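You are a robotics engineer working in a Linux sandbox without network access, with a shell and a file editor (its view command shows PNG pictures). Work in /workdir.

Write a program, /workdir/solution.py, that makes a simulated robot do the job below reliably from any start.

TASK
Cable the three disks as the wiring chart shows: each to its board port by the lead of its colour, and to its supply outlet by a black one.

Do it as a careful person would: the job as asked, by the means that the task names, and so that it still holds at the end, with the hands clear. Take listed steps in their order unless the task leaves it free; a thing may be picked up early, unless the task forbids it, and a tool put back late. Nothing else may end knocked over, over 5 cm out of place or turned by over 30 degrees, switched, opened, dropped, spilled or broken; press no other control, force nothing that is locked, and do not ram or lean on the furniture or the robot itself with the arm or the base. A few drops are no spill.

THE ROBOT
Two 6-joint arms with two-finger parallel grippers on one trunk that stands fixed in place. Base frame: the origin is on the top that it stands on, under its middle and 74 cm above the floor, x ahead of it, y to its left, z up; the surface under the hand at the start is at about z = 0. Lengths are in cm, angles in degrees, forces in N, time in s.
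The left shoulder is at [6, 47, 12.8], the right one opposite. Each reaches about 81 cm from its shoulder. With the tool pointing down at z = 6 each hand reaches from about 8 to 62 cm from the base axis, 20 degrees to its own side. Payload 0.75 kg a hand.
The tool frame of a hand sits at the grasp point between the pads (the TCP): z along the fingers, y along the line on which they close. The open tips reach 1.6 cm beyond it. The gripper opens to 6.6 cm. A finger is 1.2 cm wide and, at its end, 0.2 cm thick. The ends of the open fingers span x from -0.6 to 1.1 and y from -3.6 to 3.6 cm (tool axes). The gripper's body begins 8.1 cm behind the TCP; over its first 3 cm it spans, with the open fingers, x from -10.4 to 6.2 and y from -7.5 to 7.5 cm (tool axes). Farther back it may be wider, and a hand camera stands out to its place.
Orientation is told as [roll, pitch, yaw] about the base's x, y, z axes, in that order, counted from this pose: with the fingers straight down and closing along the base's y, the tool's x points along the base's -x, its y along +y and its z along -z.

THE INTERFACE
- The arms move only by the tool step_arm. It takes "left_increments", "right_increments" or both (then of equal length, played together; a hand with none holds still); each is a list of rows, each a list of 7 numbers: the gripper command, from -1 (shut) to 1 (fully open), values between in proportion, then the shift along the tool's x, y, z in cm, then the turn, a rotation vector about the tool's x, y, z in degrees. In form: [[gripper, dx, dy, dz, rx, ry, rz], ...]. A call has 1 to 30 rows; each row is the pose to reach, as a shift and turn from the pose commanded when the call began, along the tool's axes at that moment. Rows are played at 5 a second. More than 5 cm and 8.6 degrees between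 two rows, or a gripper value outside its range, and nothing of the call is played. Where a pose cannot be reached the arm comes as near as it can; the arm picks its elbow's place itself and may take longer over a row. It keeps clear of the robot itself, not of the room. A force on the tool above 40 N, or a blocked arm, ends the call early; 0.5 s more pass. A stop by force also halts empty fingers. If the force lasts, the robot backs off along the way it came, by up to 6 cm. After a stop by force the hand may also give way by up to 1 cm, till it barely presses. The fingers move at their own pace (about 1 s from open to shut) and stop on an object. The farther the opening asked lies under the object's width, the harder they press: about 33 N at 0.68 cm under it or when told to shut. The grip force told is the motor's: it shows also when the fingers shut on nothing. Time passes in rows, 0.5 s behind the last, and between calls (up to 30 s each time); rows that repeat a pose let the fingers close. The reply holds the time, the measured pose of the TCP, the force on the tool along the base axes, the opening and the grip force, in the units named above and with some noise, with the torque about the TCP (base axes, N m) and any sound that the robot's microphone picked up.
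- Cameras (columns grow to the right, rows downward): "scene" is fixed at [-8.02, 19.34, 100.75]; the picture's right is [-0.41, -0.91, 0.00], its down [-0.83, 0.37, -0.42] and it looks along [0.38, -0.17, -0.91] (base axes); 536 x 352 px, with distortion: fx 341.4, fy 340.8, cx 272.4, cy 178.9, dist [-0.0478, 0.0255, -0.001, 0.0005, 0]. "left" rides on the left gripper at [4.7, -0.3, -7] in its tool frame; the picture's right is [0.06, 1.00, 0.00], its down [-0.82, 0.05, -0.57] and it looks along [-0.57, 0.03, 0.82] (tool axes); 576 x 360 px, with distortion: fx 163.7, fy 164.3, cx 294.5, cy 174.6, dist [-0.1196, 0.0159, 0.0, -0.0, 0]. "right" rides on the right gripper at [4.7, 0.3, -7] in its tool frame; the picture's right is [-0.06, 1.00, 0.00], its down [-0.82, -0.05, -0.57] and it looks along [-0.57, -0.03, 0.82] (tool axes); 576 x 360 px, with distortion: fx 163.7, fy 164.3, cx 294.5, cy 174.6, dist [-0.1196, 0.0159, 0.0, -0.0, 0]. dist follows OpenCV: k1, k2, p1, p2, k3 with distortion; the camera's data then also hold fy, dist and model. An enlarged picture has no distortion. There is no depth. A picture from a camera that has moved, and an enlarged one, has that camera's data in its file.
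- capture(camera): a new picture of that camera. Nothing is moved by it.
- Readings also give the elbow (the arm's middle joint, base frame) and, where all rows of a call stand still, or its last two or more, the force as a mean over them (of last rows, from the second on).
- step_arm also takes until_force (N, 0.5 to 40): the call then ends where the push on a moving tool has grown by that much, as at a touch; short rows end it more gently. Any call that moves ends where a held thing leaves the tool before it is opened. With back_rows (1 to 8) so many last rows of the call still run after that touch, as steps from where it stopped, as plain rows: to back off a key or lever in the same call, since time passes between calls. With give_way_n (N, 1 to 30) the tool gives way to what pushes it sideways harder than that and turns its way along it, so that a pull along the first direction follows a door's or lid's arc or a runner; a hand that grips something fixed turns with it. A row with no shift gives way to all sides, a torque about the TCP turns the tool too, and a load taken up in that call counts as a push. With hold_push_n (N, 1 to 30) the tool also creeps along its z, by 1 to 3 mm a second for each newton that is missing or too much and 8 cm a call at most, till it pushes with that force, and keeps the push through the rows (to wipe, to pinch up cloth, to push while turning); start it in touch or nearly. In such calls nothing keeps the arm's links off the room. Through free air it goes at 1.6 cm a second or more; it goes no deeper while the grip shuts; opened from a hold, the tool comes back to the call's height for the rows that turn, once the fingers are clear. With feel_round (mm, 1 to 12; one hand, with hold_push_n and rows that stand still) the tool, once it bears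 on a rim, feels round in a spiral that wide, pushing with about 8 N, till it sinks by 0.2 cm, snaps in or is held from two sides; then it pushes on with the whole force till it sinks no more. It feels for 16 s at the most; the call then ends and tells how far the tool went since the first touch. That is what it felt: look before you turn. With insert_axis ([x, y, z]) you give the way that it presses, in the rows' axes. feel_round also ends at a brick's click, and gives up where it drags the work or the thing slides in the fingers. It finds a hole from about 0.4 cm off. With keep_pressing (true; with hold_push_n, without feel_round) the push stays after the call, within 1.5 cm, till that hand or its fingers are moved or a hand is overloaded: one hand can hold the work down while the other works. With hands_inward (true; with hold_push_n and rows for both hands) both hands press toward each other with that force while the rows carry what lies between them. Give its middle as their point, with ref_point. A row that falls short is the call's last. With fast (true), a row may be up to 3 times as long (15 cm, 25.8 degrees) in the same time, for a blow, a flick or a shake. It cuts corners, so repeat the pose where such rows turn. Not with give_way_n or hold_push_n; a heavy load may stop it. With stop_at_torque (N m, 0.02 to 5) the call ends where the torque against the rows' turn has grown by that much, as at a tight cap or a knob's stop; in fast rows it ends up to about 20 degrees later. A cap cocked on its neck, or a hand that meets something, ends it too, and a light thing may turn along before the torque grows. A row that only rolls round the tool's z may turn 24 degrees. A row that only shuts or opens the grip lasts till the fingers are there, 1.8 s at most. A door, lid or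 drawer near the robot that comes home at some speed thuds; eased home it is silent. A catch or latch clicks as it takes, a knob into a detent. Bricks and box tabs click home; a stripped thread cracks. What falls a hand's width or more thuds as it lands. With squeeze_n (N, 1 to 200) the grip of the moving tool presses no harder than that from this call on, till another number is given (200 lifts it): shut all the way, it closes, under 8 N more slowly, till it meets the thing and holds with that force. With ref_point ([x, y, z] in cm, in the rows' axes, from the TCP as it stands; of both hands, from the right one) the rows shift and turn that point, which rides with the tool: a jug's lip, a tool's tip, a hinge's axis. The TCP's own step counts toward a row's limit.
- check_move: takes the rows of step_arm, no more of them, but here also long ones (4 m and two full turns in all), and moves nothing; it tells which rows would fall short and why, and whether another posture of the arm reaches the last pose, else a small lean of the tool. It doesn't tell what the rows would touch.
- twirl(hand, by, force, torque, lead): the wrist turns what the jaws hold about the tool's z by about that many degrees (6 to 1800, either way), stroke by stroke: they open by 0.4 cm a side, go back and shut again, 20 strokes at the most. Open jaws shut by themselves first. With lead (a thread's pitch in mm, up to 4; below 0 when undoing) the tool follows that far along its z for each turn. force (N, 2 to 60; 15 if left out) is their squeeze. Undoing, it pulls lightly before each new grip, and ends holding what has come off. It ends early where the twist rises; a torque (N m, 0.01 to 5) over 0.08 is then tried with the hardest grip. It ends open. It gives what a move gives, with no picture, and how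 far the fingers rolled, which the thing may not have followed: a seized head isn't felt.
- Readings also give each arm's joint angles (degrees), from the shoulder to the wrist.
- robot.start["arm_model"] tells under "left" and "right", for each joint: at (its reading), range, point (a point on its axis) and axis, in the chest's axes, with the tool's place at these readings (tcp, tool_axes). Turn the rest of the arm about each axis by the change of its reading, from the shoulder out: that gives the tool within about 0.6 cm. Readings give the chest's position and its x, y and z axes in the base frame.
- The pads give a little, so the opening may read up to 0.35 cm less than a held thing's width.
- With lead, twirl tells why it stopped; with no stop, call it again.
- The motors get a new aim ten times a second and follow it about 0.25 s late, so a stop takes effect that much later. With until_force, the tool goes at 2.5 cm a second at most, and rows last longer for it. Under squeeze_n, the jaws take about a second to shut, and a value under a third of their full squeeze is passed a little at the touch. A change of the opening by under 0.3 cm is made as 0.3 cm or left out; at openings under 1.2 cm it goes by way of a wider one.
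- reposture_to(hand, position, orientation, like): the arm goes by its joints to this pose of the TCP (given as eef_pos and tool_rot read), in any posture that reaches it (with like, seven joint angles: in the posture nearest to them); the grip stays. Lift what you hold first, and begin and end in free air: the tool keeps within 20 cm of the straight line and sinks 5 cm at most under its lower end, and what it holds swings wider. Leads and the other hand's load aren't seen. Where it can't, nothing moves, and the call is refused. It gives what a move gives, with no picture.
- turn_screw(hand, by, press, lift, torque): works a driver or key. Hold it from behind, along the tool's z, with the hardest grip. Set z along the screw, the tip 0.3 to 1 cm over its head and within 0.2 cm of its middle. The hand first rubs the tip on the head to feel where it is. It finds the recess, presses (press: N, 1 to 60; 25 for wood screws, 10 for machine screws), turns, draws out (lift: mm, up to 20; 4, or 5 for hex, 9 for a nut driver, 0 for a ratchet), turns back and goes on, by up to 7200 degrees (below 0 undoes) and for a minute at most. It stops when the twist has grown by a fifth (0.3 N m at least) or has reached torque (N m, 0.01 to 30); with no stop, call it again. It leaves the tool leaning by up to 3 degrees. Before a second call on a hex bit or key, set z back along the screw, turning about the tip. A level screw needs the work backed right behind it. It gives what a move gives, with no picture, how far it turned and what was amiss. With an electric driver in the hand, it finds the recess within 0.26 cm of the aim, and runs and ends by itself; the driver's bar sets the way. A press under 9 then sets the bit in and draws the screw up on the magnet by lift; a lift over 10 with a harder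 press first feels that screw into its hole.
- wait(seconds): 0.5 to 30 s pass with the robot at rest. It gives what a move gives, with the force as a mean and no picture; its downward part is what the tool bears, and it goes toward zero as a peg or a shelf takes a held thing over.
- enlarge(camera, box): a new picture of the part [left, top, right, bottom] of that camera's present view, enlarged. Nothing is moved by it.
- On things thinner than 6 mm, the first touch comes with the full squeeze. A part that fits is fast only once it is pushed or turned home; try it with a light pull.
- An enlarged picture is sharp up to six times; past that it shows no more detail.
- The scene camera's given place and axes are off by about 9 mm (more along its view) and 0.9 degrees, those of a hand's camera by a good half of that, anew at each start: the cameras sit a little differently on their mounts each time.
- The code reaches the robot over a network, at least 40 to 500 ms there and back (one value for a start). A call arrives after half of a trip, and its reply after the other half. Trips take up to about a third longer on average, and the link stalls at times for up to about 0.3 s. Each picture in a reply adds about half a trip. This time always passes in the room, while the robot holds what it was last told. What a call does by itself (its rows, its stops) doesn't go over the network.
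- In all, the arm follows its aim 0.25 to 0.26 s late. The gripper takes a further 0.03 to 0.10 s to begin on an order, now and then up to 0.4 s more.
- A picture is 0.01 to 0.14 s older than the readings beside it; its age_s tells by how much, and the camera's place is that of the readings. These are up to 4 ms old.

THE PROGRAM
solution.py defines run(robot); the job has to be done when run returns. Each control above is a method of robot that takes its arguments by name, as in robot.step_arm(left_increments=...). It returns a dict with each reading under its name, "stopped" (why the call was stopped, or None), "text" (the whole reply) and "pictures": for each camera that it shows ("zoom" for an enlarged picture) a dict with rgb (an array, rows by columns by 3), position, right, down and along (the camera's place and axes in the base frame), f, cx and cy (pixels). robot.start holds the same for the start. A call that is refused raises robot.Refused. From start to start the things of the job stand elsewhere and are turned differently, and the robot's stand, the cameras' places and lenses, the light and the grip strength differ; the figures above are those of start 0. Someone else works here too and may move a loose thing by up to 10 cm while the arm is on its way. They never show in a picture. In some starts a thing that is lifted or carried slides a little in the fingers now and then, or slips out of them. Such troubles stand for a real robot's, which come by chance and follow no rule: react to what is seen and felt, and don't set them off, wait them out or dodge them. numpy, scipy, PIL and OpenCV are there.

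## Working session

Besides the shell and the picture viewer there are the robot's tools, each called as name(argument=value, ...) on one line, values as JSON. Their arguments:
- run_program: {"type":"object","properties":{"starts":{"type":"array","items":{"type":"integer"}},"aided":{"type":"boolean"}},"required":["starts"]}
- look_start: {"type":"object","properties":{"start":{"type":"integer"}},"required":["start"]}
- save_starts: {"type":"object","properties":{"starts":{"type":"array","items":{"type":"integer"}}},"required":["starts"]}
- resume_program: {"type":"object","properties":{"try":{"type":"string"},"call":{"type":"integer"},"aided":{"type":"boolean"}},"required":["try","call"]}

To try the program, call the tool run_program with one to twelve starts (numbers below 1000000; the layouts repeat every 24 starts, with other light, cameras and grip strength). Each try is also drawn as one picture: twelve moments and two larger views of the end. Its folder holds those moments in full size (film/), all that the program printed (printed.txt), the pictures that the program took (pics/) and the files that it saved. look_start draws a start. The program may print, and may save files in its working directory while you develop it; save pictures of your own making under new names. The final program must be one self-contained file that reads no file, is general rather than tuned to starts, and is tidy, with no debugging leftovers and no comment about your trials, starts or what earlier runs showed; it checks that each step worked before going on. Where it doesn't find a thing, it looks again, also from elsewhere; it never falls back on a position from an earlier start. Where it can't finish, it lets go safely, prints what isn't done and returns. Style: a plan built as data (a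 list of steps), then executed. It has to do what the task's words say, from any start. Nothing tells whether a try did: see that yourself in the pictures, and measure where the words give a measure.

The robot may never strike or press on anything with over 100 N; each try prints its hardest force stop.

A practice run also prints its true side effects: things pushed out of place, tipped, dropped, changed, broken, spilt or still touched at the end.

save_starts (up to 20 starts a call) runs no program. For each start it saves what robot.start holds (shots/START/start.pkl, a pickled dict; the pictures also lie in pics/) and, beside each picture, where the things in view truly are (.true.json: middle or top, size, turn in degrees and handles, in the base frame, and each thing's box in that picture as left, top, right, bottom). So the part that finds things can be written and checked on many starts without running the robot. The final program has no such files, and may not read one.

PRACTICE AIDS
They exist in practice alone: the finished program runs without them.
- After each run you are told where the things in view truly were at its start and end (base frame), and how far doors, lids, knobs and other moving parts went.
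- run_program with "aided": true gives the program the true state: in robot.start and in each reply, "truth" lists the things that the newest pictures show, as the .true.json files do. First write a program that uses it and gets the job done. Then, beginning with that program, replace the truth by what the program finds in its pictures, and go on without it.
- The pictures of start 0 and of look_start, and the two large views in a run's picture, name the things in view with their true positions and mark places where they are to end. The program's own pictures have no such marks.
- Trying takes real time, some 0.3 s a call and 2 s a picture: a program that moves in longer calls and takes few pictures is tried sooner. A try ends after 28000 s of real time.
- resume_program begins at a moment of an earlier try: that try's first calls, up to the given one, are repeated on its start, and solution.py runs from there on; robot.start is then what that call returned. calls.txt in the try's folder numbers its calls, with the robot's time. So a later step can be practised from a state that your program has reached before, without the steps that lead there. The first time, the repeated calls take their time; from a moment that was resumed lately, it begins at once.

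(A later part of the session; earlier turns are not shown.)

```bash
cd /workdir && cat src/70_lead.py src/80_plugging.py
```

```text
# ---------------------------------------------------------------- leads

CABLE = 28.0  # from the back of one plug to the back of the other
STUB = 3.0  # how far a cable runs on straight from a plug or from the fingers
SPAN = CABLE - 2 * STUB - 1  # the most that may lie between those straight parts


def seat(x, y, top):
    """The pose in the tray's frame of a plug that is home in the socket with its mouth here."""
    return pose((x, y, top - NOSE), pointing(0, 0))


def curve(a, from_a, b, from_b):
    """Points along a cable that leaves a and b in these directions, for rows of each."""
    t = np.linspace(0, 1, 15)[:, None, None]
    straight = (1 - t) ** 2 * (1 + 2 * t) * a + t ** 2 * (3 - 2 * t) * b
    bulge, size = 3 * t * (1 - t) * ((1 - t) * from_a + t * from_b), np.array([14.0])
    for _ in range(4):
        length = np.linalg.norm(np.diff(straight + size[:, None] * bulge, axis=0), axis=2).sum(0)
        size = np.clip(size + 0.9 * (CABLE - length), 0, 20)
    return (straight + size[:, None] * bulge).transpose(1, 0, 2)


def passing(arm, angles, cable):
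    """The gap between an arm and a cable, for rows of joint angles and of points along the cable."""
    centres, radii = spheres(arm, angles)
    return (np.linalg.norm(centres[:, None] - cable[:, :, None], axis=3) - radii).min((1, 2))


class End:
    """One end of a lead.

    Its state is lying, hanging, seated, held (so that it can be put in), pinched (from its nose's side),
    lifted (held in any other way) or loose (free while the other end is seated). place is the
    plug's pose: in the hand of the arm that has it, if there is one."""

    def __init__(self, name, colour, kind, socket):
        self.name, self.colour, self.kind, self.socket = name, colour, kind, socket
        self.become("lying")

    def become(self, state, arm=None, place=None):
        self.state, self.arm, self.place = state, arm, place
        if arm is not None:
            arm.load = apply(place, (0, 0, -1))

    @property
    def plug(self):
        return self.place if self.arm is None else self.arm.hand @ self.place

    @property
    def slant(self):
        """The angle from the fingers' direction to the nose's, toward the camera's side."""
        return math.atan2(self.place[0, 2], self.place[2, 2])

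    def anchor(self, paths, stub=STUB):
        """The point from which the cable runs free, at each row of paths."""
        point = apply(self.place, (0, 0, -LENGTH - stub))
        if self.arm is None:
            return point[None]
        _, _, tcp, R = self.arm.chain.links(np.atleast_2d(paths.get(self.arm, self.arm.aim)))
        return tcp + R @ apply(self.arm.bend, point)

    def unwound(self, paths, target, cone=52):
        """How far the cable, led to target, is from winding round the fingers at each row of paths,
        and from the cone of so many degrees that the hand takes up behind them."""
        _, _, tcp, R = self.arm.chain.links(np.atleast_2d(paths.get(self.arm, self.arm.aim)))
        away = ((target - tcp)[:, None] @ R)[:, 0] * (np.sign(self.slant), 1, 1)
        away /= np.linalg.norm(away, axis=1, keepdims=True) + 1e-6
        winding = rot_y(np.linspace(abs(self.slant) + 12 * DEG, 162 * DEG, 6))[:, :, 2]
        return np.minimum(np.arccos((away @ winding.T).max(1)) / DEG - 32, np.arccos(-away[:, 2]) / DEG - cone) / 5


class Lead:
    """A lead, with its end for the disk first."""

    def __init__(self, room, *ends):
        self.room, self.ends, self.colour = room, ends, ends[0].colour
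        self.name = f"the {self.colour} lead from {ends[0].name} to {ends[1].name}"
        self.failures = collections.Counter()

    def other(self, end):
        return self.ends[end is self.ends[0]]

    @property
    def fitted(self):
        return all(end.state == "seated" for end in self.ends)

    @property
    def lying(self):
        return all(end.state == "lying" for end in self.ends)

    def settle(self):
        """Give each end that is neither held nor seated the state that follows from the other end's."""
        for end in self.ends:
            other = self.other(end)
            if not (end.arm or end.state == "seated"):
                end.become("hanging" if other.arm else "loose" if other.state == "seated" else "lying")

    def cable(self, paths):
        """Points along the cable at each row of paths, while both ends are held or seated."""
        (a, b), (a1, b1) = ([end.anchor(paths, stub) for end in self.ends] for stub in (0, 1))
        return curve(a, a1 - a, b, b1 - b)

    def arch(self):
        """Boxes in the tray's frame in which the cable stands when both ends are seated."""
        points = apply(inverse(self.room.tray), self.cable({})[0, 3:-3:2])
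        return [(x - 2.2, x + 2.2, y - 2.2, y + 2.2, 0, max(z + 2, 20)) for x, y, z in points]

    def slack(self, paths):
        """How far the lead is, at each row of paths, from being taut, caught or wound round a hand."""
        margins = [np.full(len(next(iter(paths.values()))), 9.0)]
        fixed = [end for end in self.ends if end.arm or end.state == "seated"]
        if len(fixed) == 2:
            a, b, cable = *(end.anchor(paths) for end in fixed), self.cable(paths)
            if any(end.arm in paths for end in fixed):
                span = np.linalg.norm(b - a, axis=1)
                margins += [SPAN - span, span - 7] + [end.unwound(paths, target, 60) for end, target in zip(fixed, (b, a)) if end.arm]
        elif fixed and fixed[0].arm:
            a = fixed[0].anchor(paths)
            b = a - UP * (CABLE + LENGTH - STUB)
            cable = np.linspace(a, b, 12, axis=1)
            if fixed[0].arm in paths:
                margins += [self.room.distances(np.maximum(b, (-99, -99, 5)), True) - 4, b[:, 2] - 3,
                            fixed[0].unwound(paths, b)]
        else:
            return margins[0]
        margins += [passing(arm, paths[arm], cable) - 3 for arm in set(paths) - {end.arm for end in fixed}]
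        return np.min(np.broadcast_arrays(*margins), axis=0)


def leads_for(room, wiring):
    """The leads, by disk and kind, for wiring, which tells each disk's colour, board port and supply outlet."""
    leads = {}
    for disk, (colour, port, outlet) in wiring.items():
        y = DISK_Y[disk - 1]
        leads[disk, "data"] = Lead(room, End(f"the data socket of disk {disk}", colour, DATA, seat(DISK_X, y + 1.8, 11.99)),
                                   End(f"board port {port}", colour, DATA, seat(0, PORT_Y[port - 1], 2.65)))
        leads[disk, "power"] = Lead(room, End(f"the power socket of disk {disk}", "black", WIDE, seat(DISK_X, y - 1.4, 11.99)),
                                    End(f"supply outlet {outlet}", "black", THICK, seat(-2.05, OUTLET_Y[outlet - 1], 7.96)))
    return leads


# ---------------------------------------------------------------- plugging in

FORCES = (4, 13, 21, 28, 34, 40)  # newtons
SPOTS = ((0, 0), (-0.1, 0), (0.1, 0), (-0.2, 0), (0.2, 0), (0, 0.08), (0, -0.08), (-0.12, 0.06), (-0.12, -0.06))
PLAY = np.array([0.35, 0.7, 0.4, 0.5, 0.6, 0.4]) * DEG  # a joint that has turned so far has taken up its friction
RIM = 0.56  # a plug on a socket's rim stands out by about this much


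def way_in(room, arm, end, place):
    """Joint angles from above a socket down to where a plug at this place in the hand is home, or None."""
    hand = room.tray @ end.socket @ inverse(place)
    paths = (straight_to(arm, hand, raised(hand, height)) for height in (13, 9, 5.7))
    path = next((path for path in paths if path is not None), None)
    return path if path is not None and room.clearance({arm: path[-1]}, opening=3.0)[0] > 0.1 else None


def well_held(end):
    """Whether a plug sits in the fingers so that it can be pushed home."""
    tip = apply(inverse(end.place), (0, 0, TIP))
    return abs(tip[0]) < 0.75 and -LENGTH < tip[2] < -NOSE - 0.5 and 30 * DEG < end.slant < 72 * DEG


def waiting_postures(room, lead, end, arm, path):
    """Joint angles, best first, in which a hand keeps its end of a lead to the side while the other
    arm goes along path, so that the cable hangs short and ahead of that arm's hand."""
    waiter, anchor, found = end.arm, lead.other(end).anchor({arm: path[-1]})[0], []
    for x, y, z, turn, pitch in itertools.product((4, 1, -2), (12, 15, 18), (4, 8, 12, 15), (0, 35, 70),
                                                  (85, 60) if end.state == "pinched" else (50, 70)):
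        point = anchor + room.tray[:3, :3] @ (x, -waiter.chain.sign * y, z)
        R = pointing(waiter.chain.sign * (90 - turn) * DEG, pitch * DEG)
        for angles in waiter.postures(pose(point - R @ apply(end.place, (0, 0, -LENGTH - STUB)), R))[:1]:
            paths = {arm: path[[0, -1]], waiter: np.array([angles] * 2)}
            margin = min(room.apart(paths).min() - 2.5, room.clearance({waiter: angles})[0] - 2, lead.slack(paths).min())
            if margin > -1:
                merit = 3 * min(margin, 0.7) + min(room.clearance({waiter: angles}, True)[0], 1) / 1.5 + ease(angles)
                merit += min(x, 1) / 3 + math.hypot(y, z - 6) / 4
                found.append((merit - np.abs(angles - waiter.aim).sum() / 3, angles))
    return room.best_first(found)


def sight_socket(body, arm, end, plug, error=0.3):
    """The pose that a plug would have when home, as the hand's camera tells it."""
    tray = body.room.tray
    picture = body.look(arm, apply(tray @ end.socket, cube((-3, 0, 0), (3, 9, 4))))
    picture.cover(around(plug, (0.6, end.kind.width / 2 + 0.1, 1.6)))
    seen, share = fit_shape(TRAY, [(picture, picture.camera)], tray, np.array([error] * 3 + [0.6 * DEG] * 3), TRAY_REACHES)
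    if share < 0.55:
        seen, share = max((seen, share), refit_tray(picture, tray, 0.5, DEG), key=lambda fit: fit[1])
    picture.e.update(tray=seen)
    note("socket", share, difference(tray @ end.socket, seen @ end.socket) / U6)
    if share < 0.35:
        raise Trouble(f"{end.name} can't be seen")
    return seen @ end.socket


def line_up(body, arm, end):
    """Look at a plug just over its socket, and at that. Returns the pose that it will have when home."""
    body.nudge(arm, raised(body.room.tray @ end.socket, RIM + 1.3) @ inverse(end.place))
    check_hold(body, end)
    if not well_held(end):
        raise Trouble("the plug has slid in the fingers")
    return sight_socket(body, arm, end, end.plug)


def set_down(body, arm, end, socket):
    """Lower a plug's nose onto a socket.

    The joints come from the same side each time, so the hand misses alike, which is made up for."""
    def angles_for(plug):
        return reach(arm, inverse(arm.miss) @ plug @ inverse(end.place))

    over = raised(socket, RIM + 0.55)
    side = np.where(angles_for(over) - angles_for(socket) > -0.02 * DEG, PLAY, -PLAY)
    for _ in range(4):
        high, hand = angles_for(over), arm.hand_at(arm.aim)
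        start = reach(arm, raised(hand, max(arm.hand_at(high)[2, 3] - hand[2, 3], 0)))
        body.play({arm: [start] + [high + side * k for k in (1, 1, 0.6, 0.25, 0)]}, hold=1)
        arm.miss = arm.hand @ inverse(arm.hand_at(arm.aim))
        note("err", difference(over, end.plug) / U6)
        if np.linalg.norm(difference(over, end.plug)[:2]) < 0.04:
            break
    body.play({arm: np.linspace(arm.aim, angles_for(raised(socket, RIM - 0.25)), 4)[1:]})


def press(body, arm, end, force):
    """Push a plug down with a force, the hand keeping its place."""
    body.play({arm: [arm.aim]}, 3, arm.strain_for(end.place[:3, 3], -UP * force))


def push(body, arm, end, socket):
    """Push a plug harder and harder. Tells whether it has snapped home."""
    snaps = body.heard["snap"]
    set_down(body, arm, end, socket)
    for force in FORCES:
        stopped = not attempt(press, body, arm, end, force)
        note("push", force, difference(socket, end.plug) / U6, arm.force)
        if stopped or body.heard["snap"] > snaps:
            break
    return body.heard["snap"] > snaps


def draw_out(body, arm, end, socket):
    """Pull a plug up, harder and harder, till it is clear of its socket."""
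    out = -difference(socket, end.plug)[2]
    body.glide(arm, raised(arm.hand_at(arm.aim), max(RIM + 0.6 - out, 0.5)), speed=0.6)
    for force in (8, 16, 24, 31):
        note("pull", force, difference(socket, end.plug) / U6, arm.force)
        if -difference(socket, end.plug)[2] > RIM + 0.15:
            return
        press(body, arm, end, -force)
    if -difference(socket, end.plug)[2] < RIM + 0.15:
        raise Trouble(f"the plug doesn't come out of {end.name}")


def standing_out(body, arm, end, socket):
    """By how much a plug stands out of its socket, as the hand's camera sees it. Where that can't be
    measured, the less it shows there the more it is taken to stand out."""
    picture, kind = body.look(arm, around(socket, (0.6, 3.2, 3.2))), end.kind.sunk()
    place, share = refit_plug(picture, end.colour, kind, end.plug, HELD_SPREAD, 0.6)
    picture.cover(around(place, (0.6, kind.width / 2 + 0.1, 1.5)))
    tray, seen = fit_shape(TRAY, [(picture, picture.camera)], socket @ inverse(end.socket),
                           np.array([0.3] * 3 + [0.3 * DEG] * 3), (14, *TRAY_REACHES))
    eye, shoulder = apply(inverse(tray @ end.socket), [picture.camera[:3, 3], apply(place, (kind.thickness / 2, 0, -NOSE))])
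    shoulder += (eye - shoulder) * (kind.thickness / 2 - shoulder[0]) / (eye - shoulder)[0]
    picture.e.update(tray=tray, socket=end.socket, given=socket)
    note("stands out", share, seen, shoulder + (0, 0, NOSE), difference(end.plug, place) / U6, difference(socket, tray @ end.socket)[:3])
    return -shoulder[2] - NOSE if share > 0.5 and abs(shoulder[1]) < 0.2 else 0.9 - 0.8 * share


def insert(body, arm, end):
    """Try spot after spot on a socket till the plug snaps home. Returns its pose then."""
    for spot in SPOTS:
        socket = line_up(body, arm, end)
        note("spot", spot)
        if push(body, arm, end, socket @ pose((*spot, 0))):
            attempt(press, body, arm, end, 1)
            return socket
        draw_out(body, arm, end, socket)
    raise Trouble(f"the plug doesn't go into {end.name}")


def plug_in(body, lead, end, arm):
    """Put a plug into its socket and let go; the other hand follows if it has the other end."""
    room, other = body.room, lead.other(end)
    path = way_in(room, arm, end, end.place)
    if path is None:
        end.state = "lifted"
        raise Trouble(f"the {arm.side} arm can't reach {end.name}")
    if other.arm:
        for each in lead.ends:
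            if each.state == "held" and each.plug[2, 2] > 0.3:
                turn_over(body, lead, each, each.arm)
        path = way_in(room, arm, end, end.place)
        body.travel(*({arm: path[0], other.arm: angles} for angles in waiting_postures(room, lead, other, arm, path)[:5]))
    else:
        body.travel({arm: path[0]})
    note("above", [(each.state, apply(inverse(room.tray), each.anchor({})[0])) for each in lead.ends])
    if follow_tray(body, arm) > 2:
        raise Trouble("the tray has been moved")
    end.become("seated", None, insert(body, arm, end))
    room.wiring += lead.arch() * lead.fitted
    withdraw(body, arm, end.kind.width + 0.6, *((4, 11) if end is lead.ends[0] else (8, 3)))
    rest(body, arm)


def unplug(body, lead, end, arm):
    """Pull a plug out of its socket again and lift it, so that the other end hangs from it.

    The hand comes down from above, so that the cable doesn't get to lie on it."""
    room = body.room
    rest(body, body.other(arm))
    arm.opening = end.kind.width + 1.0
    path = way_in(room, arm, end, inverse(backed(GRIP, 3)))
    if path is None:
        raise Trouble(f"the {arm.side} arm can't reach {end.name}")
    body.travel({arm: path[0]})
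    if follow_tray(body, arm) > 2:
        raise Trouble("the tray has been moved")
    body.nudge(arm, backed(room.tray @ end.socket @ GRIP, 3))
    place = sight_socket(body, arm, end, end.place)
    for distance in (1.5, 0.5, 0):
        body.nudge(arm, backed(place @ GRIP, distance), speed=0.6)
    body.grip(arm, 0)
    check_grip(arm, end.kind, "held")
    end.become("held", arm, inverse(arm.hand) @ place)
    if not attempt(draw_out, body, arm, end, place) and body.heard["snap"] - body.heard["pop"] > len(body.seated()):
        end.become("seated", None, place)
        raise Trouble(f"the plug is still in {end.name}")
    lead.other(end).become("hanging")
    hand, back = raised(arm.hand_at(arm.aim), 8), -room.tray[:3, 0]
    carry(body, arm, ([hand, shifted(hand, UP * (height - hand[2, 3]) + back * shift)]
                      for height, shift in itertools.product((48, 40, 32, 24), (6, 12, 18))))
    check_hold(body, end)
```

```bash
cd /workdir && cat src/75_taking.py
```

```text
# ---------------------------------------------------------------- taking hold of a lead

SLANT = 50 * DEG  # between the fingers and a plug that they hold
HELD_SPREAD = (0.3, 0.2, 0.3, 3 * DEG, 4 * DEG, 2 * DEG)
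CLOSE_SPREAD = (0.5, 0.5, 0.5, 5 * DEG, 3 * DEG, 4 * DEG)
HANDED_SPREAD = (0.25, 0.25, 0.25, 2 * DEG, 3 * DEG, 2 * DEG)
HALF_TURN = pose(rotation=rot_z(math.pi))
# Shifts of a lifted plug along the tray's depth, away from the tray's middle, and upward.
SWINGS = ((12, 0, 0), (-12, 0, 0), (12, 0, 0), (-12, 0, 0), (0, 0, 1), (0, 17, 2), (11, 17, 2), (-11, 17, 2), (0, 15, 2), (0, 12, 7))
PADS = np.array([0, 0, -2.1])  # where the pads bear on a plug that they hold


def gripping(slant=SLANT, depth=0.25, turned=False, back=1.95):
    """The hand's pose in the frame of a plug, with the pads on its narrow sides."""
    R = rot_y(-slant) @ rot_z(math.pi * turned)
    return pose(np.array([-depth, 0, -back]) - R[:, 2] * TIP, R)


GRIP = gripping()


def squared(place):
    """The pose in the hand of a plug at this place, once the pads have centred it."""
    return pose(apply(place, PADS) * (1, 0, 1), axes(place[:3, 2] * (1, 0, 1), (0, place[1, 1], 0))) @ pose(-PADS)


def upright(middle, azimuth):
    """The pose of a plug with its nose down, for a hand that points toward the azimuth."""
    return pose(middle, pointing(azimuth, 0)) @ inverse(MIDDLE)


def backed(hand, distance):
    return hand @ pose((0, 0, -distance))


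def raised(T, height):
    return shifted(T, UP * height)


def around(place, half):
    return apply(place @ MIDDLE, cube((0, 0, 0), half))


def reach(arm, hand):
    """The joint angles for a pose of the hand that is close by."""
    path = arm.track([hand], slack=0)
    if path is None:
        raise Trouble(f"the {arm.side} arm can't reach")
    return path[-1]


def straight_to(arm, hand, start):
    """Joint angles along a straight line from the pose start to the pose hand, or None."""
    paths = (arm.track([start], angles) for angles in arm.postures(hand))
    return next((path[::-1] for path in paths if path is not None), None)


def approach(arm, hand):
    """Joint angles along which the fingers come straight on to a pose, from as far back as they can; or None."""
    paths = (straight_to(arm, hand, backed(hand, distance)) for distance in (7, 4.5))
    return next((path for path in paths if path is not None), None)


def ease(angles):
    """0 for postures well away from a straight elbow and a straight wrist, below 0 near them."""
    angles = np.atleast_2d(angles) / DEG
    return min(angles[:, 2].min() - 45, 0) / 8 + min(np.abs(angles[:, 4]).min() - 20, 0) / 10


def check_grip(arm, kind, state):
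    """Feel that the fingers have shut on a plug's narrow sides."""
    if not (kind.nose_width if state == "pinched" else kind.width) - 0.33 < arm.width < kind.width + 0.1:
        raise Trouble(f"the {arm.side} hand has no good hold of the plug")


def check_hold(body, end):
    """See that the plug is in the fingers, and where. It may have slid or swivelled between the pads."""
    arm = end.arm
    check_grip(arm, end.kind, end.state)
    picture = body.look(arm, around(end.plug, (0.6, 2.2, 2.3)))
    place, share = refit_plug(picture, end.colour, end.kind, end.plug, HELD_SPREAD, 0.9)
    pivot = arm.hand @ pose((0, 0, TIP - 0.3))
    for angle in (25, -25, 50, -50, 75, -75) * (share < 0.7):
        guess = pivot @ pose(rotation=rot_y(angle * DEG)) @ inverse(pivot) @ end.plug
        swivelled, better = refit_plug(picture, end.colour, end.kind, guess, HELD_SPREAD, 0.5)
        if better - 0.15 > share:
            place, share = swivelled, better - 0.15
    note("hold", arm.width, share, difference(end.plug, place) / U6, apply(inverse(place) @ arm.hand, (0, 0, TIP)))
    if share < 0.4:
        raise Trouble(f"the plug isn't where the {arm.side} hand should have it")
    end.become(end.state, arm, inverse(arm.hand) @ place)


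def at_rest(body, arm, end, place, error, spread=CLOSE_SPREAD):
    """The pose of a plug within error of place, once two sightings agree; else the mean of several."""
    seen = [place]
    for _ in range(6):
        picture = body.look(arm, around(seen[-1], (0.6, 1.8 + error, 1.8 + error)))
        place, share = refit_plug(picture, end.colour, end.kind, seen[-1], spread, error)
        note("close in", share, difference(seen[-1], place) / U6)
        if share < 0.4:
            raise Trouble("the plug isn't where it was")
        if np.linalg.norm(middle_of(place) - middle_of(seen[-1])) < 0.25:
            return place
        seen.append(place)
        error = max(error, 1.2)
        body.wait(0.7)
    return shifted(place, np.mean([middle_of(T) for T in seen[1:]], 0) - middle_of(place))


def on_table(body, arm, end, place, error):
    """The pose of a plug that lies within error of place, no lower than the table allows."""
    place = at_rest(body, arm, end, place, error, LYING_SPREAD)
    lowest = end.kind.thickness / 2 - 0.1 + 0.05 * (body.room.doubt % 4)
    return raised(place, max(lowest - middle_of(place)[2], 0))


def in_other_hand(body, arm, end, place, error):
    """The pose of a plug that the other hand holds out; where it doesn't show clearly, as that hand has seen it."""
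    picture = body.look(arm, around(place, (0.6, 1.8 + error, 1.8 + error)))
    seen, share = refit_plug(picture, end.colour, end.kind, place, HANDED_SPREAD, 0.6)
    note("close in", share, difference(place, seen) / U6)
    return seen if share > 0.5 and np.linalg.norm(middle_of(seen) - middle_of(end.plug)) < 0.9 else place


def close_in(body, arm, end, place, grip, locate):
    """Bring the open fingers to a plug, which locate finds again on the way, and shut them. Returns its pose."""
    path = approach(arm, place @ grip)
    if path is None:
        raise Trouble(f"the {arm.side} arm can't reach the plug")
    body.travel({arm: path[0]})
    for distance, error in ((2.0, 1.5), (0.5, 0.9)):
        place = locate(body, arm, end, place, error)
        body.nudge(arm, backed(place @ grip, distance))
    body.nudge(arm, place @ grip, speed=0.4)
    note("at grasp", difference(place @ grip, arm.hand) / U6, arm.force)
    body.grip(arm, 0)
    return place


def withdraw(body, arm, opening, back=6, up=3):
    """Open the fingers and draw the hand back and then up, as far as that goes."""
    body.grip(arm, opening)
    arm.load, hand = np.zeros(3), arm.hand_at(arm.aim)
    ways = [[backed(hand, far * back), raised(backed(hand, far * back), high * up)]
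            for far in (1, 0.7, 0.4, 0.2) for high in (1, 0.6, 0.3, 0)]
    body.glide(arm, *next((way for way in ways if arm.track(way, slack=0.3) is not None), ways[0]), speed=2.0)


def carry(body, arm, choices):
    """Move a hand on straight lines through the first of these lists of poses that is in reach and free."""
    for hands in choices:
        path = arm.track(hands, slack=0.5)
        if path is not None and len(path) > 3:
            clear = body.room.clearance({arm: path}, True)[3:]
            if (clear > min(clear[0] - 0.3, 1.5)).all():
                body.glide(arm, *hands)
                return True
    return False


def lift(body, end):
    """Raise a plug till the other end just leaves the table, and swing it there, so that a lead
    that lies across this one slides off. Then raise it some more."""
    arm, tray = end.arm, body.room.tray
    plug = arm.hand_at(arm.aim) @ end.place
    inward = unit((arm.chain.shoulder - plug[:3, 3]) * (1, 1, 0))
    rises = ([raised(plug, 4), pose(plug[:3, 3] + part * (inward * shift + UP * (CABLE + 1.6 + 4.5 * math.sin(tilt * DEG))),
                                   plug[:3, :3] @ rot_y(part * tilt * DEG))]
             for part, shift, tilt in itertools.product((1, 0.75, 0.5, 0.3, 0.16), (0, 8, -8, 16), (50, 25, 0)))
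    if not carry(body, arm, ([T @ inverse(end.place) for T in rise] for rise in rises)):
        raise Trouble(f"the {arm.side} arm can't lift the lead")
    top, side = arm.hand_at(arm.aim), np.sign(apply(inverse(tray), plug[:3, 3])[1])
    for x, y, z in SWINGS:
        carry(body, arm, ([shifted(top, tray[:3, :3] @ (part * x, part * side * y, z))] for part in (1, 0.7, 0.4, 0)))


def pick(body, lead, end, arm, plug, grip, state):
    """Pick a plug off the table, and lift it till the other one hangs."""
    rest(body, body.other(arm))
    arm.opening = end.kind.width + 1.4
    place = close_in(body, arm, end, plug.place, grip, on_table)
    end.become(state, arm, squared(inverse(arm.hand) @ place))
    lead.other(end).become("hanging")
    check_hold(body, end)
    lift(body, end)


def drag(body, lead, end, arm, hand, shift):
    """Draw a lead by its cable to where there is more room."""
    rest(body, body.other(arm))
    arm.opening = 2.6
    close_in(body, arm, end, hand, np.eye(4), lambda *_: hand)
    body.glide(arm, raised(hand, 3), raised(shifted(hand, shift), 3), raised(shifted(hand, shift), 1), speed=1.5)
    withdraw(body, arm, 2.6)


def dangling(body, end):
    """Joint angles, best first, in which a hand points down over the table, high enough for its lead to hang."""
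    room, arm, found = body.room, end.arm, []
    for x, y, turn in itertools.product((-17, -21, -25), (6, 12, 18, 24), (0, -30, 30)):
        point = np.array([apply(room.tray, (x, 0, 0))[0], -arm.chain.sign * y, CABLE + 8])
        for angles in arm.postures(pose(point, pointing(turn * DEG - outward(arm), 8 * DEG)))[:1]:
            margin = min(room.distances(point * (1, 1, 0.2), True) - 6, point[0] - TABLE_EDGE - 10, 2)
            found.append((margin + ease(angles) - np.abs(angles - arm.aim).sum() / 2, angles))
    return room.best_first(found)[:5]


def holding_up(end, point, azimuth):
    """Joint angles in which a hand holds its plug nose up, so that the other one hangs at a point and faces the azimuth."""
    for tilt in np.array([30, 5, -20, 50, -45]) * DEG:
        top = pose(point + UP * (CABLE + 1.1 + 4.5 * math.cos(tilt)) - heading(azimuth) * 8.8 * math.sin(tilt),
                   pointing(azimuth, tilt - math.pi))
        for way in (top, top @ HALF_TURN):
            for angles in end.arm.postures(way @ inverse(end.place)):
                if end.unwound({end.arm: angles[None]}, point)[0] > 0:
                    return angles
    return None


def meeting_places(body, end):
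    """Joint angles, best first, in which a hand lets the other end of its lead hang before the other
    hand, each with the pose that this plug should then have."""
    room, holder, taker, found = body.room, end.arm, body.other(end.arm), []
    for x, y, z, turn in itertools.product((-17, -21, -25), (0, 6, 12, 18, -8), (11, 17), (0, -20, 20, -40, 40)):
        point = np.array([apply(room.tray, (x, 0, 0))[0], holder.chain.sign * y, z])
        azimuth = outward(holder) + turn * DEG
        holds = holding_up(end, point, azimuth)
        takes = [taker.postures(upright(point, azimuth + k * DEG) @ GRIP) for k in (-25, 0, 25)]
        if holds is not None and all(takes):
            takes = np.array([postures[0] for postures in takes])
            margin = min(room.clearance({taker: takes}, True).min(), room.distances(point) - 4,
                         room.apart({holder: holds, taker: takes}).min() - 3)
            backdrop = room.backdrop(point + UP - heading(azimuth) * 0.6, point) if end.colour == "black" else 9
            merit = ease(takes) + ease(holds) + min(margin, 4) + min(backdrop, 9) / 3
            found.append((merit - abs(turn) / 40 - abs(y - 6) / 30 - z / 15, (holds, upright(point, azimuth))))
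    return room.best_first(found)


def dangle(body, lead, end, choices):
    """Take the hand with this end to one of choices, pairs of its joint angles and of the pose that the other end gets."""
    reached = body.travel(*({end.arm: angles} for angles, _ in choices[:5]))[end.arm]
    lead.other(end).become("hanging", None, next(place for angles, place in choices if angles is reached))
    note("meeting", middle_of(lead.other(end).place), yaw_of(lead.other(end).place) / DEG, reached / DEG)
    body.wait(2)


def hang(body, lead, end):
    """Hold one end up so that the other hangs still before the other hand."""
    rest(body, body.other(end.arm))
    if end.plug[2, 2] < -0.5:
        body.travel(*({end.arm: angles} for angles in dangling(body, end)))
    dangle(body, lead, end, meeting_places(body, end))


def find_hanging(body, end, arm):
    """Find a plug that hangs, from views with plain table behind it."""
    room, middle, azimuth = body.room, middle_of(end.place), yaw_of(end.place) + math.pi
    views, pictures, best = [], [], (0.0, None)
    for turn, pitch in itertools.product(range(-80, 81, 20), (0, 12, 25, 38, 50)):
        hand = arm.watching(middle, azimuth + turn * DEG, pitch * DEG, 23)
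        angles, eye = body.free_posture(arm, [hand], 0.0), (hand @ arm.mount)[:3, 3]
        if angles is not None:
            backdrop = room.backdrop(eye, middle) if end.colour == "black" else 9
            views.append((min(backdrop, 9) - abs(turn) / 20 - abs(pitch - 36) / 15, (angles, unit(eye - middle))))
    for angles, direction in room.best_first(views):
        if len(pictures) == 6 or best[0] > 0.4:
            break
        if all(direction @ unit(picture.camera[:3, 3] - middle) < math.cos(24 * DEG) for picture in pictures):
            half = 5 if len(pictures) < 3 else 8
            body.travel({arm: angles})
            pictures.append(body.look(arm, cube(middle, half)))
            space = grid(middle, [1.6 * half] * 3, half / 15)
            space = space[(space[:, 2] > 3) & (apply(inverse(room.tray), space)[:, 0] < -5)]
            for earlier in pictures[-3:-1]:
                found = hanging_plug([earlier, pictures[-1]], end.colour, end.kind, end.place, space)
                note("hanging", found[0], middle_of(found[1]) - middle, found[1][:3, 2], wrap(yaw_of(found[1]) - azimuth, math.pi) / DEG)
                best = max(best, found, key=lambda fit: fit[0])
            pictures[-1].e.update(hung=best[1], guess=end.place, colour=end.colour, hkind=end.kind.name)
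    if best[0] < 0.27:
        raise Trouble("the hanging plug is nowhere to be seen")
    return max(best[1], best[1] @ HALF_TURN, key=lambda place: access(body, arm, place) + place[:3, 0] @ end.place[:3, 0])


def access(body, arm, place):
    """How well a hand gets at a plug that hangs: above 0 where it does."""
    path = approach(arm, place @ GRIP)
    return -9 if path is None else min(body.room.clearance({arm: path}).min() - 1.5, ease(path) + 1.6)


def find_in_reach(body, lead, end, arm):
    """Hang a plug before a hand and find it; if it faces an awkward way, turn it."""
    upper = lead.other(end)
    hang(body, lead, upper)
    for _ in range(3):
        place, found = find_hanging(body, end, arm), []
        if access(body, arm, place) > 0:
            return place
        rest(body, arm)
        for turn, point in itertools.product(range(-75, 76, 15), grid(middle_of(end.place) + UP, (0, 5, 3), 5)):
            about = pose(point, rot_z(turn * DEG)) @ pose(-middle_of(place))
            for angles in upper.arm.postures(about @ upper.arm.hand_at(upper.arm.aim))[:1]:
                merit = 3 * access(body, arm, about @ place) + ease(angles) - np.abs(angles - upper.arm.aim).sum() / 3
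                found.append((merit, (angles, about @ place)))
        dangle(body, lead, upper, body.room.best_first(found))
    raise Trouble(f"the {arm.side} arm can't get at the hanging plug")


def turn_over(body, lead, end, arm):
    """Turn a plug from nose up to nose down, pointing at the other hand so that no cable winds round the fingers."""
    target, found = lead.other(end).anchor({})[0], []
    for pitch, turn, distance in itertools.product((50, 65, 35), (0, -20, 20, -40, 40), (12, 10)):
        hand = backed(pose(target, pointing(turn * DEG - outward(arm), pitch * DEG)), distance)
        for before in arm.postures(hand @ HALF_TURN)[:1]:
            for after in arm.postures(hand, before):
                margin = body.room.margins({arm: np.linspace(before, after, 9)}).min()
                found.append((min(margin, 1) - abs(turn) / 60 - np.abs(after).sum() / 9, (before, after)))
    if not found:
        raise Trouble(f"the {arm.side} arm can't turn its plug over")
    for angles in body.room.best_first(found)[0]:
        body.travel({arm: angles})


def take(body, lead, end, arm):
    """Take a plug that hangs from the other hand by the whole lead."""
    place = find_in_reach(body, lead, end, arm)
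    arm.opening = end.kind.width + 2.6
    place = close_in(body, arm, end, place, GRIP, at_rest)
    end.become("held", arm, squared(inverse(arm.hand) @ place))
    check_hold(body, end)


def handing_postures(body, lead, end, arm, grip):
    """Joint angles, best first, in which a hand offers its plug to the other one."""
    room, giver, other, found = body.room, end.arm, lead.other(end), []
    if other.state == "seated":
        places = itertools.product((-2, -6, -10), other.socket[1, 3] + np.arange(-12, 13, 6), (17, 22, 27))
    else:
        places = itertools.product((-17, -22), np.arange(-12, 13, 6) - room.tray[1, 3], (34, 39))
    for place, turn, tilt in itertools.product(places, range(-75, 76, 25), (-15, 10, 35, 60, 85)):
        azimuth = turn * DEG + outward(giver if end.state == "pinched" else arm)
        plug = pose(apply(room.tray, place), lying(azimuth) @ rot_y(tilt * DEG))
        gives, takes = giver.postures(plug @ inverse(end.place)), arm.postures(plug @ grip)
        if gives and takes and all(each.track([backed(each.hand_at(angles), 6)], angles) is not None
                                   for each, angles in ((giver, gives[0]), (arm, takes[0]))):
            goals = {giver: gives[0], arm: takes[0]}
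            margin = min(room.clearance(goals)[0] - 2.5, room.clearance(goals, True)[0], lead.slack({giver: gives[0][None]})[0])
            backdrop = room.backdrop((plug @ grip @ arm.mount)[:3, 3], middle_of(plug))
            merit = ease(gives[0]) + ease(takes[0]) + 2 * min(margin, 2) + min(backdrop, 6) / 3
            found.append((merit - np.abs(gives[0] - giver.aim).sum() / 6, gives[0]))
    return room.best_first(found)


def second_grip(end, state):
    """The grip with which a hand takes a plug next to the fingers that have it."""
    backs = -apply(inverse(end.place), [(-0.55, 0, TIP), (0.55, 0, TIP)])[:, 2]
    if state == "pinched":
        return gripping(165 * DEG, 0.0, True, np.clip(backs.min() - 0.38, 0.5, 1.5))
    return gripping(back=np.clip(backs.max() + 0.7, 1.95, 2.5))


def hand_over(body, lead, end, arm, state):
    """Take a plug out of the other hand's fingers, which then let go."""
    giver = end.arm
    rest(body, arm)
    attempt(check_hold, body, end)
    if (end.place @ second_grip(end, state))[2, 2] > math.cos(102 * DEG):
        end.place = end.place @ HALF_TURN
    body.travel(*({giver: angles} for angles in handing_postures(body, lead, end, arm, second_grip(end, state))[:5]))
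    check_hold(body, end)
    note("handing", middle_of(end.plug), end.plug[:3, 2], giver.aim / DEG)
    if (end.place @ second_grip(end, state))[2, 2] > 0:
        raise Trouble("the plug has swivelled in the fingers")
    arm.opening = end.kind.width + 1.6
    place = close_in(body, arm, end, end.plug, second_grip(end, state), in_other_hand)
    note("against giver", difference(end.plug, place) / U6, arm.width)
    check_grip(arm, end.kind, state)
    end.become(state, arm, squared(inverse(arm.hand) @ place))
    withdraw(body, giver, end.kind.width + 1.6)
    check_hold(body, end)
    rest(body, giver)


def let_go(body, lead, end, arm):
    """Let go of one end, so that it hangs from the other hand or from the other end's socket."""
    keeper, room, found = lead.other(end), body.room, []
    if keeper.arm:
        for (angles, place), height in itertools.product(meeting_places(body, keeper)[:12], (6, 10, 14)):
            for posture in arm.postures(raised(place, height) @ GRIP)[:1]:
                margin = room.margins({keeper.arm: angles[None], arm: posture[None]}).min()
                found.append((min(margin, 1) - height / 10 + ease(posture) + ease(angles), {keeper.arm: angles, arm: posture}))
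        body.travel(*room.best_first(found)[:4])
    end.become("hanging" if keeper.arm else "loose")
    withdraw(body, arm, OPEN if keeper.arm else end.kind.width + 1.5)
    rest(body, arm)
```

```bash
cd /workdir && cat src/90_plan.py src/95_job.py sim.py
```

```text
# ---------------------------------------------------------------- the plan

Step = collections.namedtuple("Step", "action end arm details", defaults=((),))
# Ways to grip a plug on the table: the fingers' slant, and whether the camera is turned toward the cable.
TABLE_GRIPS = ((50, False), (58, False), (68, False), (46, False), (75, False), (90, False), (90, True), (112, True), (130, True))


def room_on_table(room, arm, path, opening):
    """By how much an open hand that goes along path keeps clear of the things on the table."""
    centres, radii = spheres(arm, path, opening)
    return (room.distances(centres, True) - radii).min() if (centres[..., 2] - radii).min() > -0.4 else -1.0


def ways_to_pick(body, lead):
    """The steps that pick up one of the plugs seen, each with its cost. A plug gripped askew turns on the table."""
    room = body.room
    for plug, arm, (slant, turned), skew in itertools.product(body.plugs, body.arms, TABLE_GRIPS, (0, 16, -16)):
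        square = gripping(slant * DEG, plug.kind.thickness / 2 - 0.07 - 0.52 * abs(math.cos(slant * DEG)), turned, 2.2)
        grip = pose(PADS, rot((skew * DEG, 0, 0))) @ pose(-PADS) @ square
        path = approach(arm, plug.place @ grip)
        if path is None or arm.track([raised(plug.place @ grip, 5)], path[-1]) is None:
            continue
        margin = room_on_table(room, arm, path, plug.kind.width + 1.4)
        cost = 5 + abs(slant - 50) / 40 + abs(skew) / 10 - ease(path) - min(margin, 3) / 2 - 3 * min(plug.score, 0.6)
        for end in lead.ends:
            if end.kind is plug.kind and margin > 0.5:
                usable = not turned and slant < 70 and way_in(room, arm, end, inverse(square)) is not None
                yield room.vaguely(cost), Step(pick, end, arm, (plug, grip, "held" if usable else "lifted"))


def ways_to_drag(body, lead):
    """The steps, best first, that draw one of the cables seen into the open."""
    room, found = body.room, []
    for (point, azimuth), arm, turn in itertools.product(body.cables, body.arms, (0, math.pi)):
        hand = pose((*point[:2], TIP), pointing(azimuth + turn, 0))
        path = approach(arm, hand)
        if path is None or room_on_table(room, arm, path, 2.6) < 0.5:
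            continue
        for shift in (12 * heading(k * 45 * DEG) for k in range(8)):
            way, goal = arm.track([raised(hand, 3), raised(shifted(hand, shift), 3)], path[-1]), point + shift
            if way is not None and room_on_table(room, arm, way, 2.6) > 0.5:
                merit = min(room.distances(goal), goal[0] - TABLE_EDGE - 3, 42 - np.linalg.norm(goal - room.tray[:3, 3]), 14)
                found.append(((merit - min(room.distances(point), 8) / 2) / 2, Step(drag, lead.ends[0], arm, (hand, shift))))
    return room.best_first(found)


def plan_lead(body, lead):
    """The cheapest list of steps that gets both ends of a lead from where they are into their sockets.

    A lead whose plugs can't be got at on the table is first drawn elsewhere."""
    paths = {(arm, end): way_in(body.room, arm, end, inverse(GRIP)) for arm in body.arms for end in lead.ends}

    def moves(states):
        """Each step that can come next, with its cost and the new states of the ends that it changes."""
        free = [arm for arm in body.arms if all(arm is not holder for _, holder in states.values())]
        if all(state == "lying" for state, _ in states.values()):
            for cost, step in ways_to_pick(body, lead):
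                yield cost, step, {step.end: (step.details[2], step.arm), lead.other(step.end): ("hanging", None)}
        for end, (state, arm) in states.items():
            other = states[lead.other(end)][0]
            for taker in free:
                if state == "hanging":
                    yield 2, Step(take, end, taker), {end: ("held", taker)}
                if state == "pinched":
                    yield 2, Step(hand_over, end, taker, ("held",)), {end: ("held", taker)}
                if state == "held" or (state == "lifted" and end.arm is arm and abs(end.slant) < 95 * DEG):
                    yield 3, Step(hand_over, end, taker, ("pinched",)), {end: ("pinched", taker)}
                if state == "seated" and other == "loose" and paths[taker, end] is not None:
                    yield (2 - 3 * ease(paths[taker, end]), Step(unplug, end, taker),
                           {end: ("held", taker), lead.other(end): ("hanging", None)})
            if arm and other in ("held", "lifted", "pinched"):
                yield 3, Step(let_go, end, arm), {end: ("hanging", None)}
            if arm and other == "seated":
                yield 12, Step(let_go, end, arm), {end: ("loose", None)}
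            if state == "held" and other in ("held", "pinched", "seated") and paths[arm, end] is not None:
                cost = 1 - 3 * ease(paths[arm, end]) + 6 * (other != "seated" and end is lead.ends[1])
                yield cost, Step(plug_in, end, arm), {end: ("seated", None)}

    open_plans, visited = [(0.0, {end: (end.state, end.arm) for end in lead.ends}, [])], []
    while open_plans:
        open_plans.sort(key=lambda plan: -plan[0])
        total, states, steps = open_plans.pop()
        if all(state == "seated" for state, _ in states.values()):
            return steps
        if states not in visited:
            visited.append(states)
            open_plans += [(total + cost + 0.7 * lead.failures[step[:3]], {**states, **changes}, steps + [step])
                           for cost, step, changes in moves(states)]
    steps = ways_to_drag(body, lead)[:1] if lead.lying else []
    if not steps:
        raise Trouble("there is no way to fit it")
    return steps


# ---------------------------------------------------------------- the job

TRIES, PATIENCE = 9, 3000  # tries at one lead in a round; seconds after which nothing is tried again
# Disks and kinds of lead, in the order in which standing cables are least in the hands' way.
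ORDER = ((2, "data"), (3, "data"), (3, "power"), (2, "power"), (1, "power"), (1, "data"))


def free_hand(body, arm):
    """Open a hand that has nothing to hold, and take it out of the way."""
    if arm.opening < OPEN:
        attempt(withdraw, body, arm, max(arm.opening, arm.width + 1.0))
    attempt(rest, body, arm)


def take_stock(body, lead):
    """Find out what the hands still hold after a trouble. A plug that is felt but not seen is given up the third time."""
    body.wait(1)
    for end in lead.ends:
        if end.arm and not attempt(check_hold, body, end):
            lead.failures[end] += 1
            if lead.failures[end] > 2 or not attempt(check_grip, end.arm, end.kind, end.state):
                lead.failures[end] = 0
                end.become("hanging")
        elif end.state == "held" and not well_held(end):
            end.state = "lifted"
    lead.settle()
    for arm in body.arms:
        if all(end.arm is not arm for end in lead.ends):
            free_hand(body, arm)


def put_down(body, lead):
    """Lay down whatever the hands hold of a lead; one that hangs free is laid out along the table."""
    for end in lead.ends:
        arm = end.arm
        if arm and lead.other(end).state != "hanging":
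            attempt(let_go, body, lead, end, arm)
        elif arm and attempt(body.travel, *({arm: angles} for angles in dangling(body, end))):
            hand = arm.hand_at(arm.aim)
            sides = sorted(np.arange(-24, 25, 6), key=lambda y: abs(abs(y - hand[1, 3]) - 20))
            attempt(carry, body, arm, ([pose((hand[0, 3], y, z), hand[:3, :3])] for z in (6, 10, 15) for y in sides))
        if end.arm:
            end.become("hanging")
            free_hand(body, arm)
    lead.settle()


def fit_lead(body, key):
    """Get both ends of a lead into their sockets, planning anew after each trouble.

    Where one step fails again and again, the lead is laid down and begun afresh."""
    room, lead = body.room, body.leads[key]
    room.lead, room.wiring = lead, [box for other in body.leads.values() if other.fitted for box in other.arch()]
    for room.doubt in range(TRIES):
        if lead.fitted or (body.time > PATIENCE and lead.failures):
            break
        step = Step(scan_table, None, None)
        try:
            if lead.lying:
                scan_table(body, lead.colour, (0, 0, 35, -35)[room.doubt % 4])
            for step in plan_lead(body, lead):
                note(step.action.__name__.upper(), step.arm.side, step.end.name, len(LOG), clock()); TAG[0] = step.action.__name__
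                step.action(body, lead, step.end, step.arm, *step.details)
                snapshot(body)
        except Trouble as trouble:
            print(f"{lead.name}: {trouble}")
            snapshot(body, True)
            lead.failures[step[:3]] += 1
            take_stock(body, lead)
            if lead.failures[step[:3]] % 3 == 0 and all(end.state != "seated" for end in lead.ends):
                put_down(body, lead)
    put_down(body, lead)
    room.lead, room.doubt = None, 0


def inspect(body):
    """Look at each plug that was put in, to see that it is still home. One that isn't counts as loose again.

    For each plug that was heard to pop out unasked, one that looks doubtful does so too."""
    room, ends, doubts = body.room, body.seated(), collections.defaultdict(list)
    if body.heard == body.inspected:
        return
    TAG[0] = "inspect"
    for arm in body.arms:
        rest(body, body.other(arm))
        own = sorted((end for end in ends if (end.socket[1, 3] > 0) == (arm is body.left)), key=lambda end: tuple(end.socket[:2, 3]))
        for turn, end in itertools.product((15, 40, -10, 60), own):
            if min(doubts[end], default=1) > 0.15 and watch(
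                    body, arm, middle_of(end.place), yaw_of(room.tray) + arm.chain.sign * turn * DEG, 52 * DEG, 22):
                doubts[end].append(standing_out(body, arm, end, room.tray @ end.socket))
                note("INSPECT", end.name, len(LOG), doubts[end][-1])
    popped = len(ends) - body.heard["snap"] + body.heard["pop"]
    for rank, end in enumerate(sorted(ends, key=lambda end: -min(doubts[end], default=0))):
        if min(doubts[end], default=0) > (0.15 if rank < popped else 0.58):
            print(f"The plug has come out of {end.name}.")
            end.become("loose")
    for lead in body.leads.values():
        lead.settle()
    body.heard["pop"] = body.heard["snap"] - len(body.seated())
    body.inspected = body.heard.copy()


def survey(body):
    """Find the tray, correct the arms' models and read the chart."""
    rest(body, *body.arms)
    locate_tray(body)
    for arm in (body.right, body.left):
        learn_arm(body, arm)
    body.leads = leads_for(body.room, study_chart(body))


def clear_hands(body):
    for arm in body.arms:
        free_hand(body, arm)


ROUND = [*((fit_lead, key) for key in ORDER), (inspect,)]  # later rounds do only what is left to do
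JOB = [(survey,), *ROUND, *ROUND, *ROUND, (clear_hands,)]


def run(robot):
    body = Body(robot)
    for action, *arguments in JOB:
        if not any(attempt(action, body, *arguments) for _ in range(3)) and not body.leads:
            print("No lead is fitted.")
            return
    for lead in body.leads.values():
        if not lead.fitted:
            print(f"Not done: {lead.name}.")
import dev
from dev import *
import traceback
G=dev.__dict__; G['note']=lambda *a:None; G['snapshot']=lambda *a:None; G['U6']=np.ones(6); rng=np.random.default_rng(1)
class Pic:
    e={}
    def __init__(s,c): s.camera=c
ROWS=[0]; SING=[0]
def play(self,paths,hold=0,strain=None):
    ROWS[0]+=len(next(iter(paths.values()))); SING[0]+=np.any([np.abs(np.array(r)[:,4])<STRAIGHT_WRIST for r in paths.values()],axis=0).sum()
    for arm,rows in paths.items():
        arm.told=arm.joints=rows[-1]-arm.offsets; arm.reading=arm.command=arm.chain.tool(arm.told)
        if arm.opening>0: arm.width=arm.opening
def grip(self,arm,opening,**o): arm.opening=opening; arm.width=opening or 1.48
Body.play=play; Body.grip=grip; Body.wait=lambda s,t:None; Body.look=lambda s,arm,*a,**k:Pic(arm.hand@arm.mount); Body.get_in_step=lambda s,a:setattr(a,"in_step",True); G["follow_tray"]=lambda *a:0; G['check_grip']=lambda *a:None
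G['check_hold']=lambda b,e:None
G['refit_plug']=lambda p,c,k,g,s,e:(g,0.9)
HID={}
def hanging(pics,colour,kind,guess,reach):
    end=[e for e in BODY.room.lead.ends if e.state=='hanging'][0]; holder=BODY.room.lead.other(end).arm; key=id(end.place)
    if key not in HID: HID[key]=(end.place,inverse(holder.hand)@pose(rng.normal(0,1.5,3))@end.place@motion(np.r_[0,0,0,rng.normal(0,8,2)*DEG,rng.normal(0,20)*DEG]))
    return 0.7,holder.hand@HID[key][1]
G['hanging_plug']=hanging
G['sight_socket']=lambda body,arm,end,plug: body.room.tray@end.socket
G['push']=lambda b,a,e,s:set_down(b,a,e,s) or True
G['standing_out']=lambda *a:0.0
_way=Room.way
def way(self,goals):
    t=time.time(); r=_way(self,goals)
    if DBG and (r is None or time.time()-t>3):
        paths={a:np.linspace(a.aim,q,9) for a,q in goals.items()}
        print('   way',r is not None,round(time.time()-t,1),[(a.side,(a.aim/DEG).round(),(q/DEG).round()) for a,q in goals.items()]); print(self.margins(paths).round(1))
    return r
Room.way=way; DBG=len(sys.argv)>2 and sys.argv[2]=='d'
def layout(n):
    f='layouts.pkl'; D=pickle.load(open(f,'rb')) if glob.glob(f) else {}
    return D[n]
def simulate(n,order=ORDER,verbose=False):
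    global BODY
    tray,chart,plugs=layout(n); body=BODY=Body(FakeRobot(n)); room=body.room; room.tray,room.chart=tray,chart
    body.plugs=[Sighting(s,c,{'data':DATA,'wide':WIDE,'thick':THICK}[k],T) for s,c,k,T in plugs]
    PL=list(body.plugs)
    for arm in body.arms: play(body,{arm:REST[None]})
    leads=leads_for(room,{1:('red',1,1),2:('yellow',2,2),3:('blue',3,3)}); t0=time.time(); ROWS[0]=SING[0]=0; out=[]
    for k in order:
        lead=room.lead=leads[k]; body.plugs=[p for p in PL if p.colour==lead.colour]; s=f'{lead.colour[:3]}{k[0]}:'
        try:
            for step in plan_lead(body,lead):
                s+=f' {step.action.__name__[:4]}-{step.arm.side[0]}{lead.ends.index(step.end)}'; t=time.time()
                if step.action is pick: near=sorted((o for o in PL if o.colour==lead.colour),key=lambda o:gap(o.place,step.details[0].place)[0])[:2]; PL=[o for o in PL if not any(o is k for k in near)]
                step.action(body,lead,step.end,step.arm,*step.details)
                if time.time()-t>4: s+=f'[{time.time()-t:.0f}s]'
        except Trouble as e:
            s+=f' !!{e} @'+'/'.join(f.name for f in traceback.extract_tb(e.__traceback__)[1:])
            for arm in body.arms: arm.opening=OPEN; arm.load=np.zeros(3); play(body,{arm:REST[None]})
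        out.append(s)
    print(n,tray[:2,3],f'{time.time()-t0:.0f}s rows',ROWS[0],'singular',SING[0]); print('   '+'\n   '.join(s for s in out if verbose or '!!' in s or '[' in s))
if __name__=='__main__':
    for n in eval(sys.argv[1]): simulate(n,verbose=len(sys.argv)>2)
```

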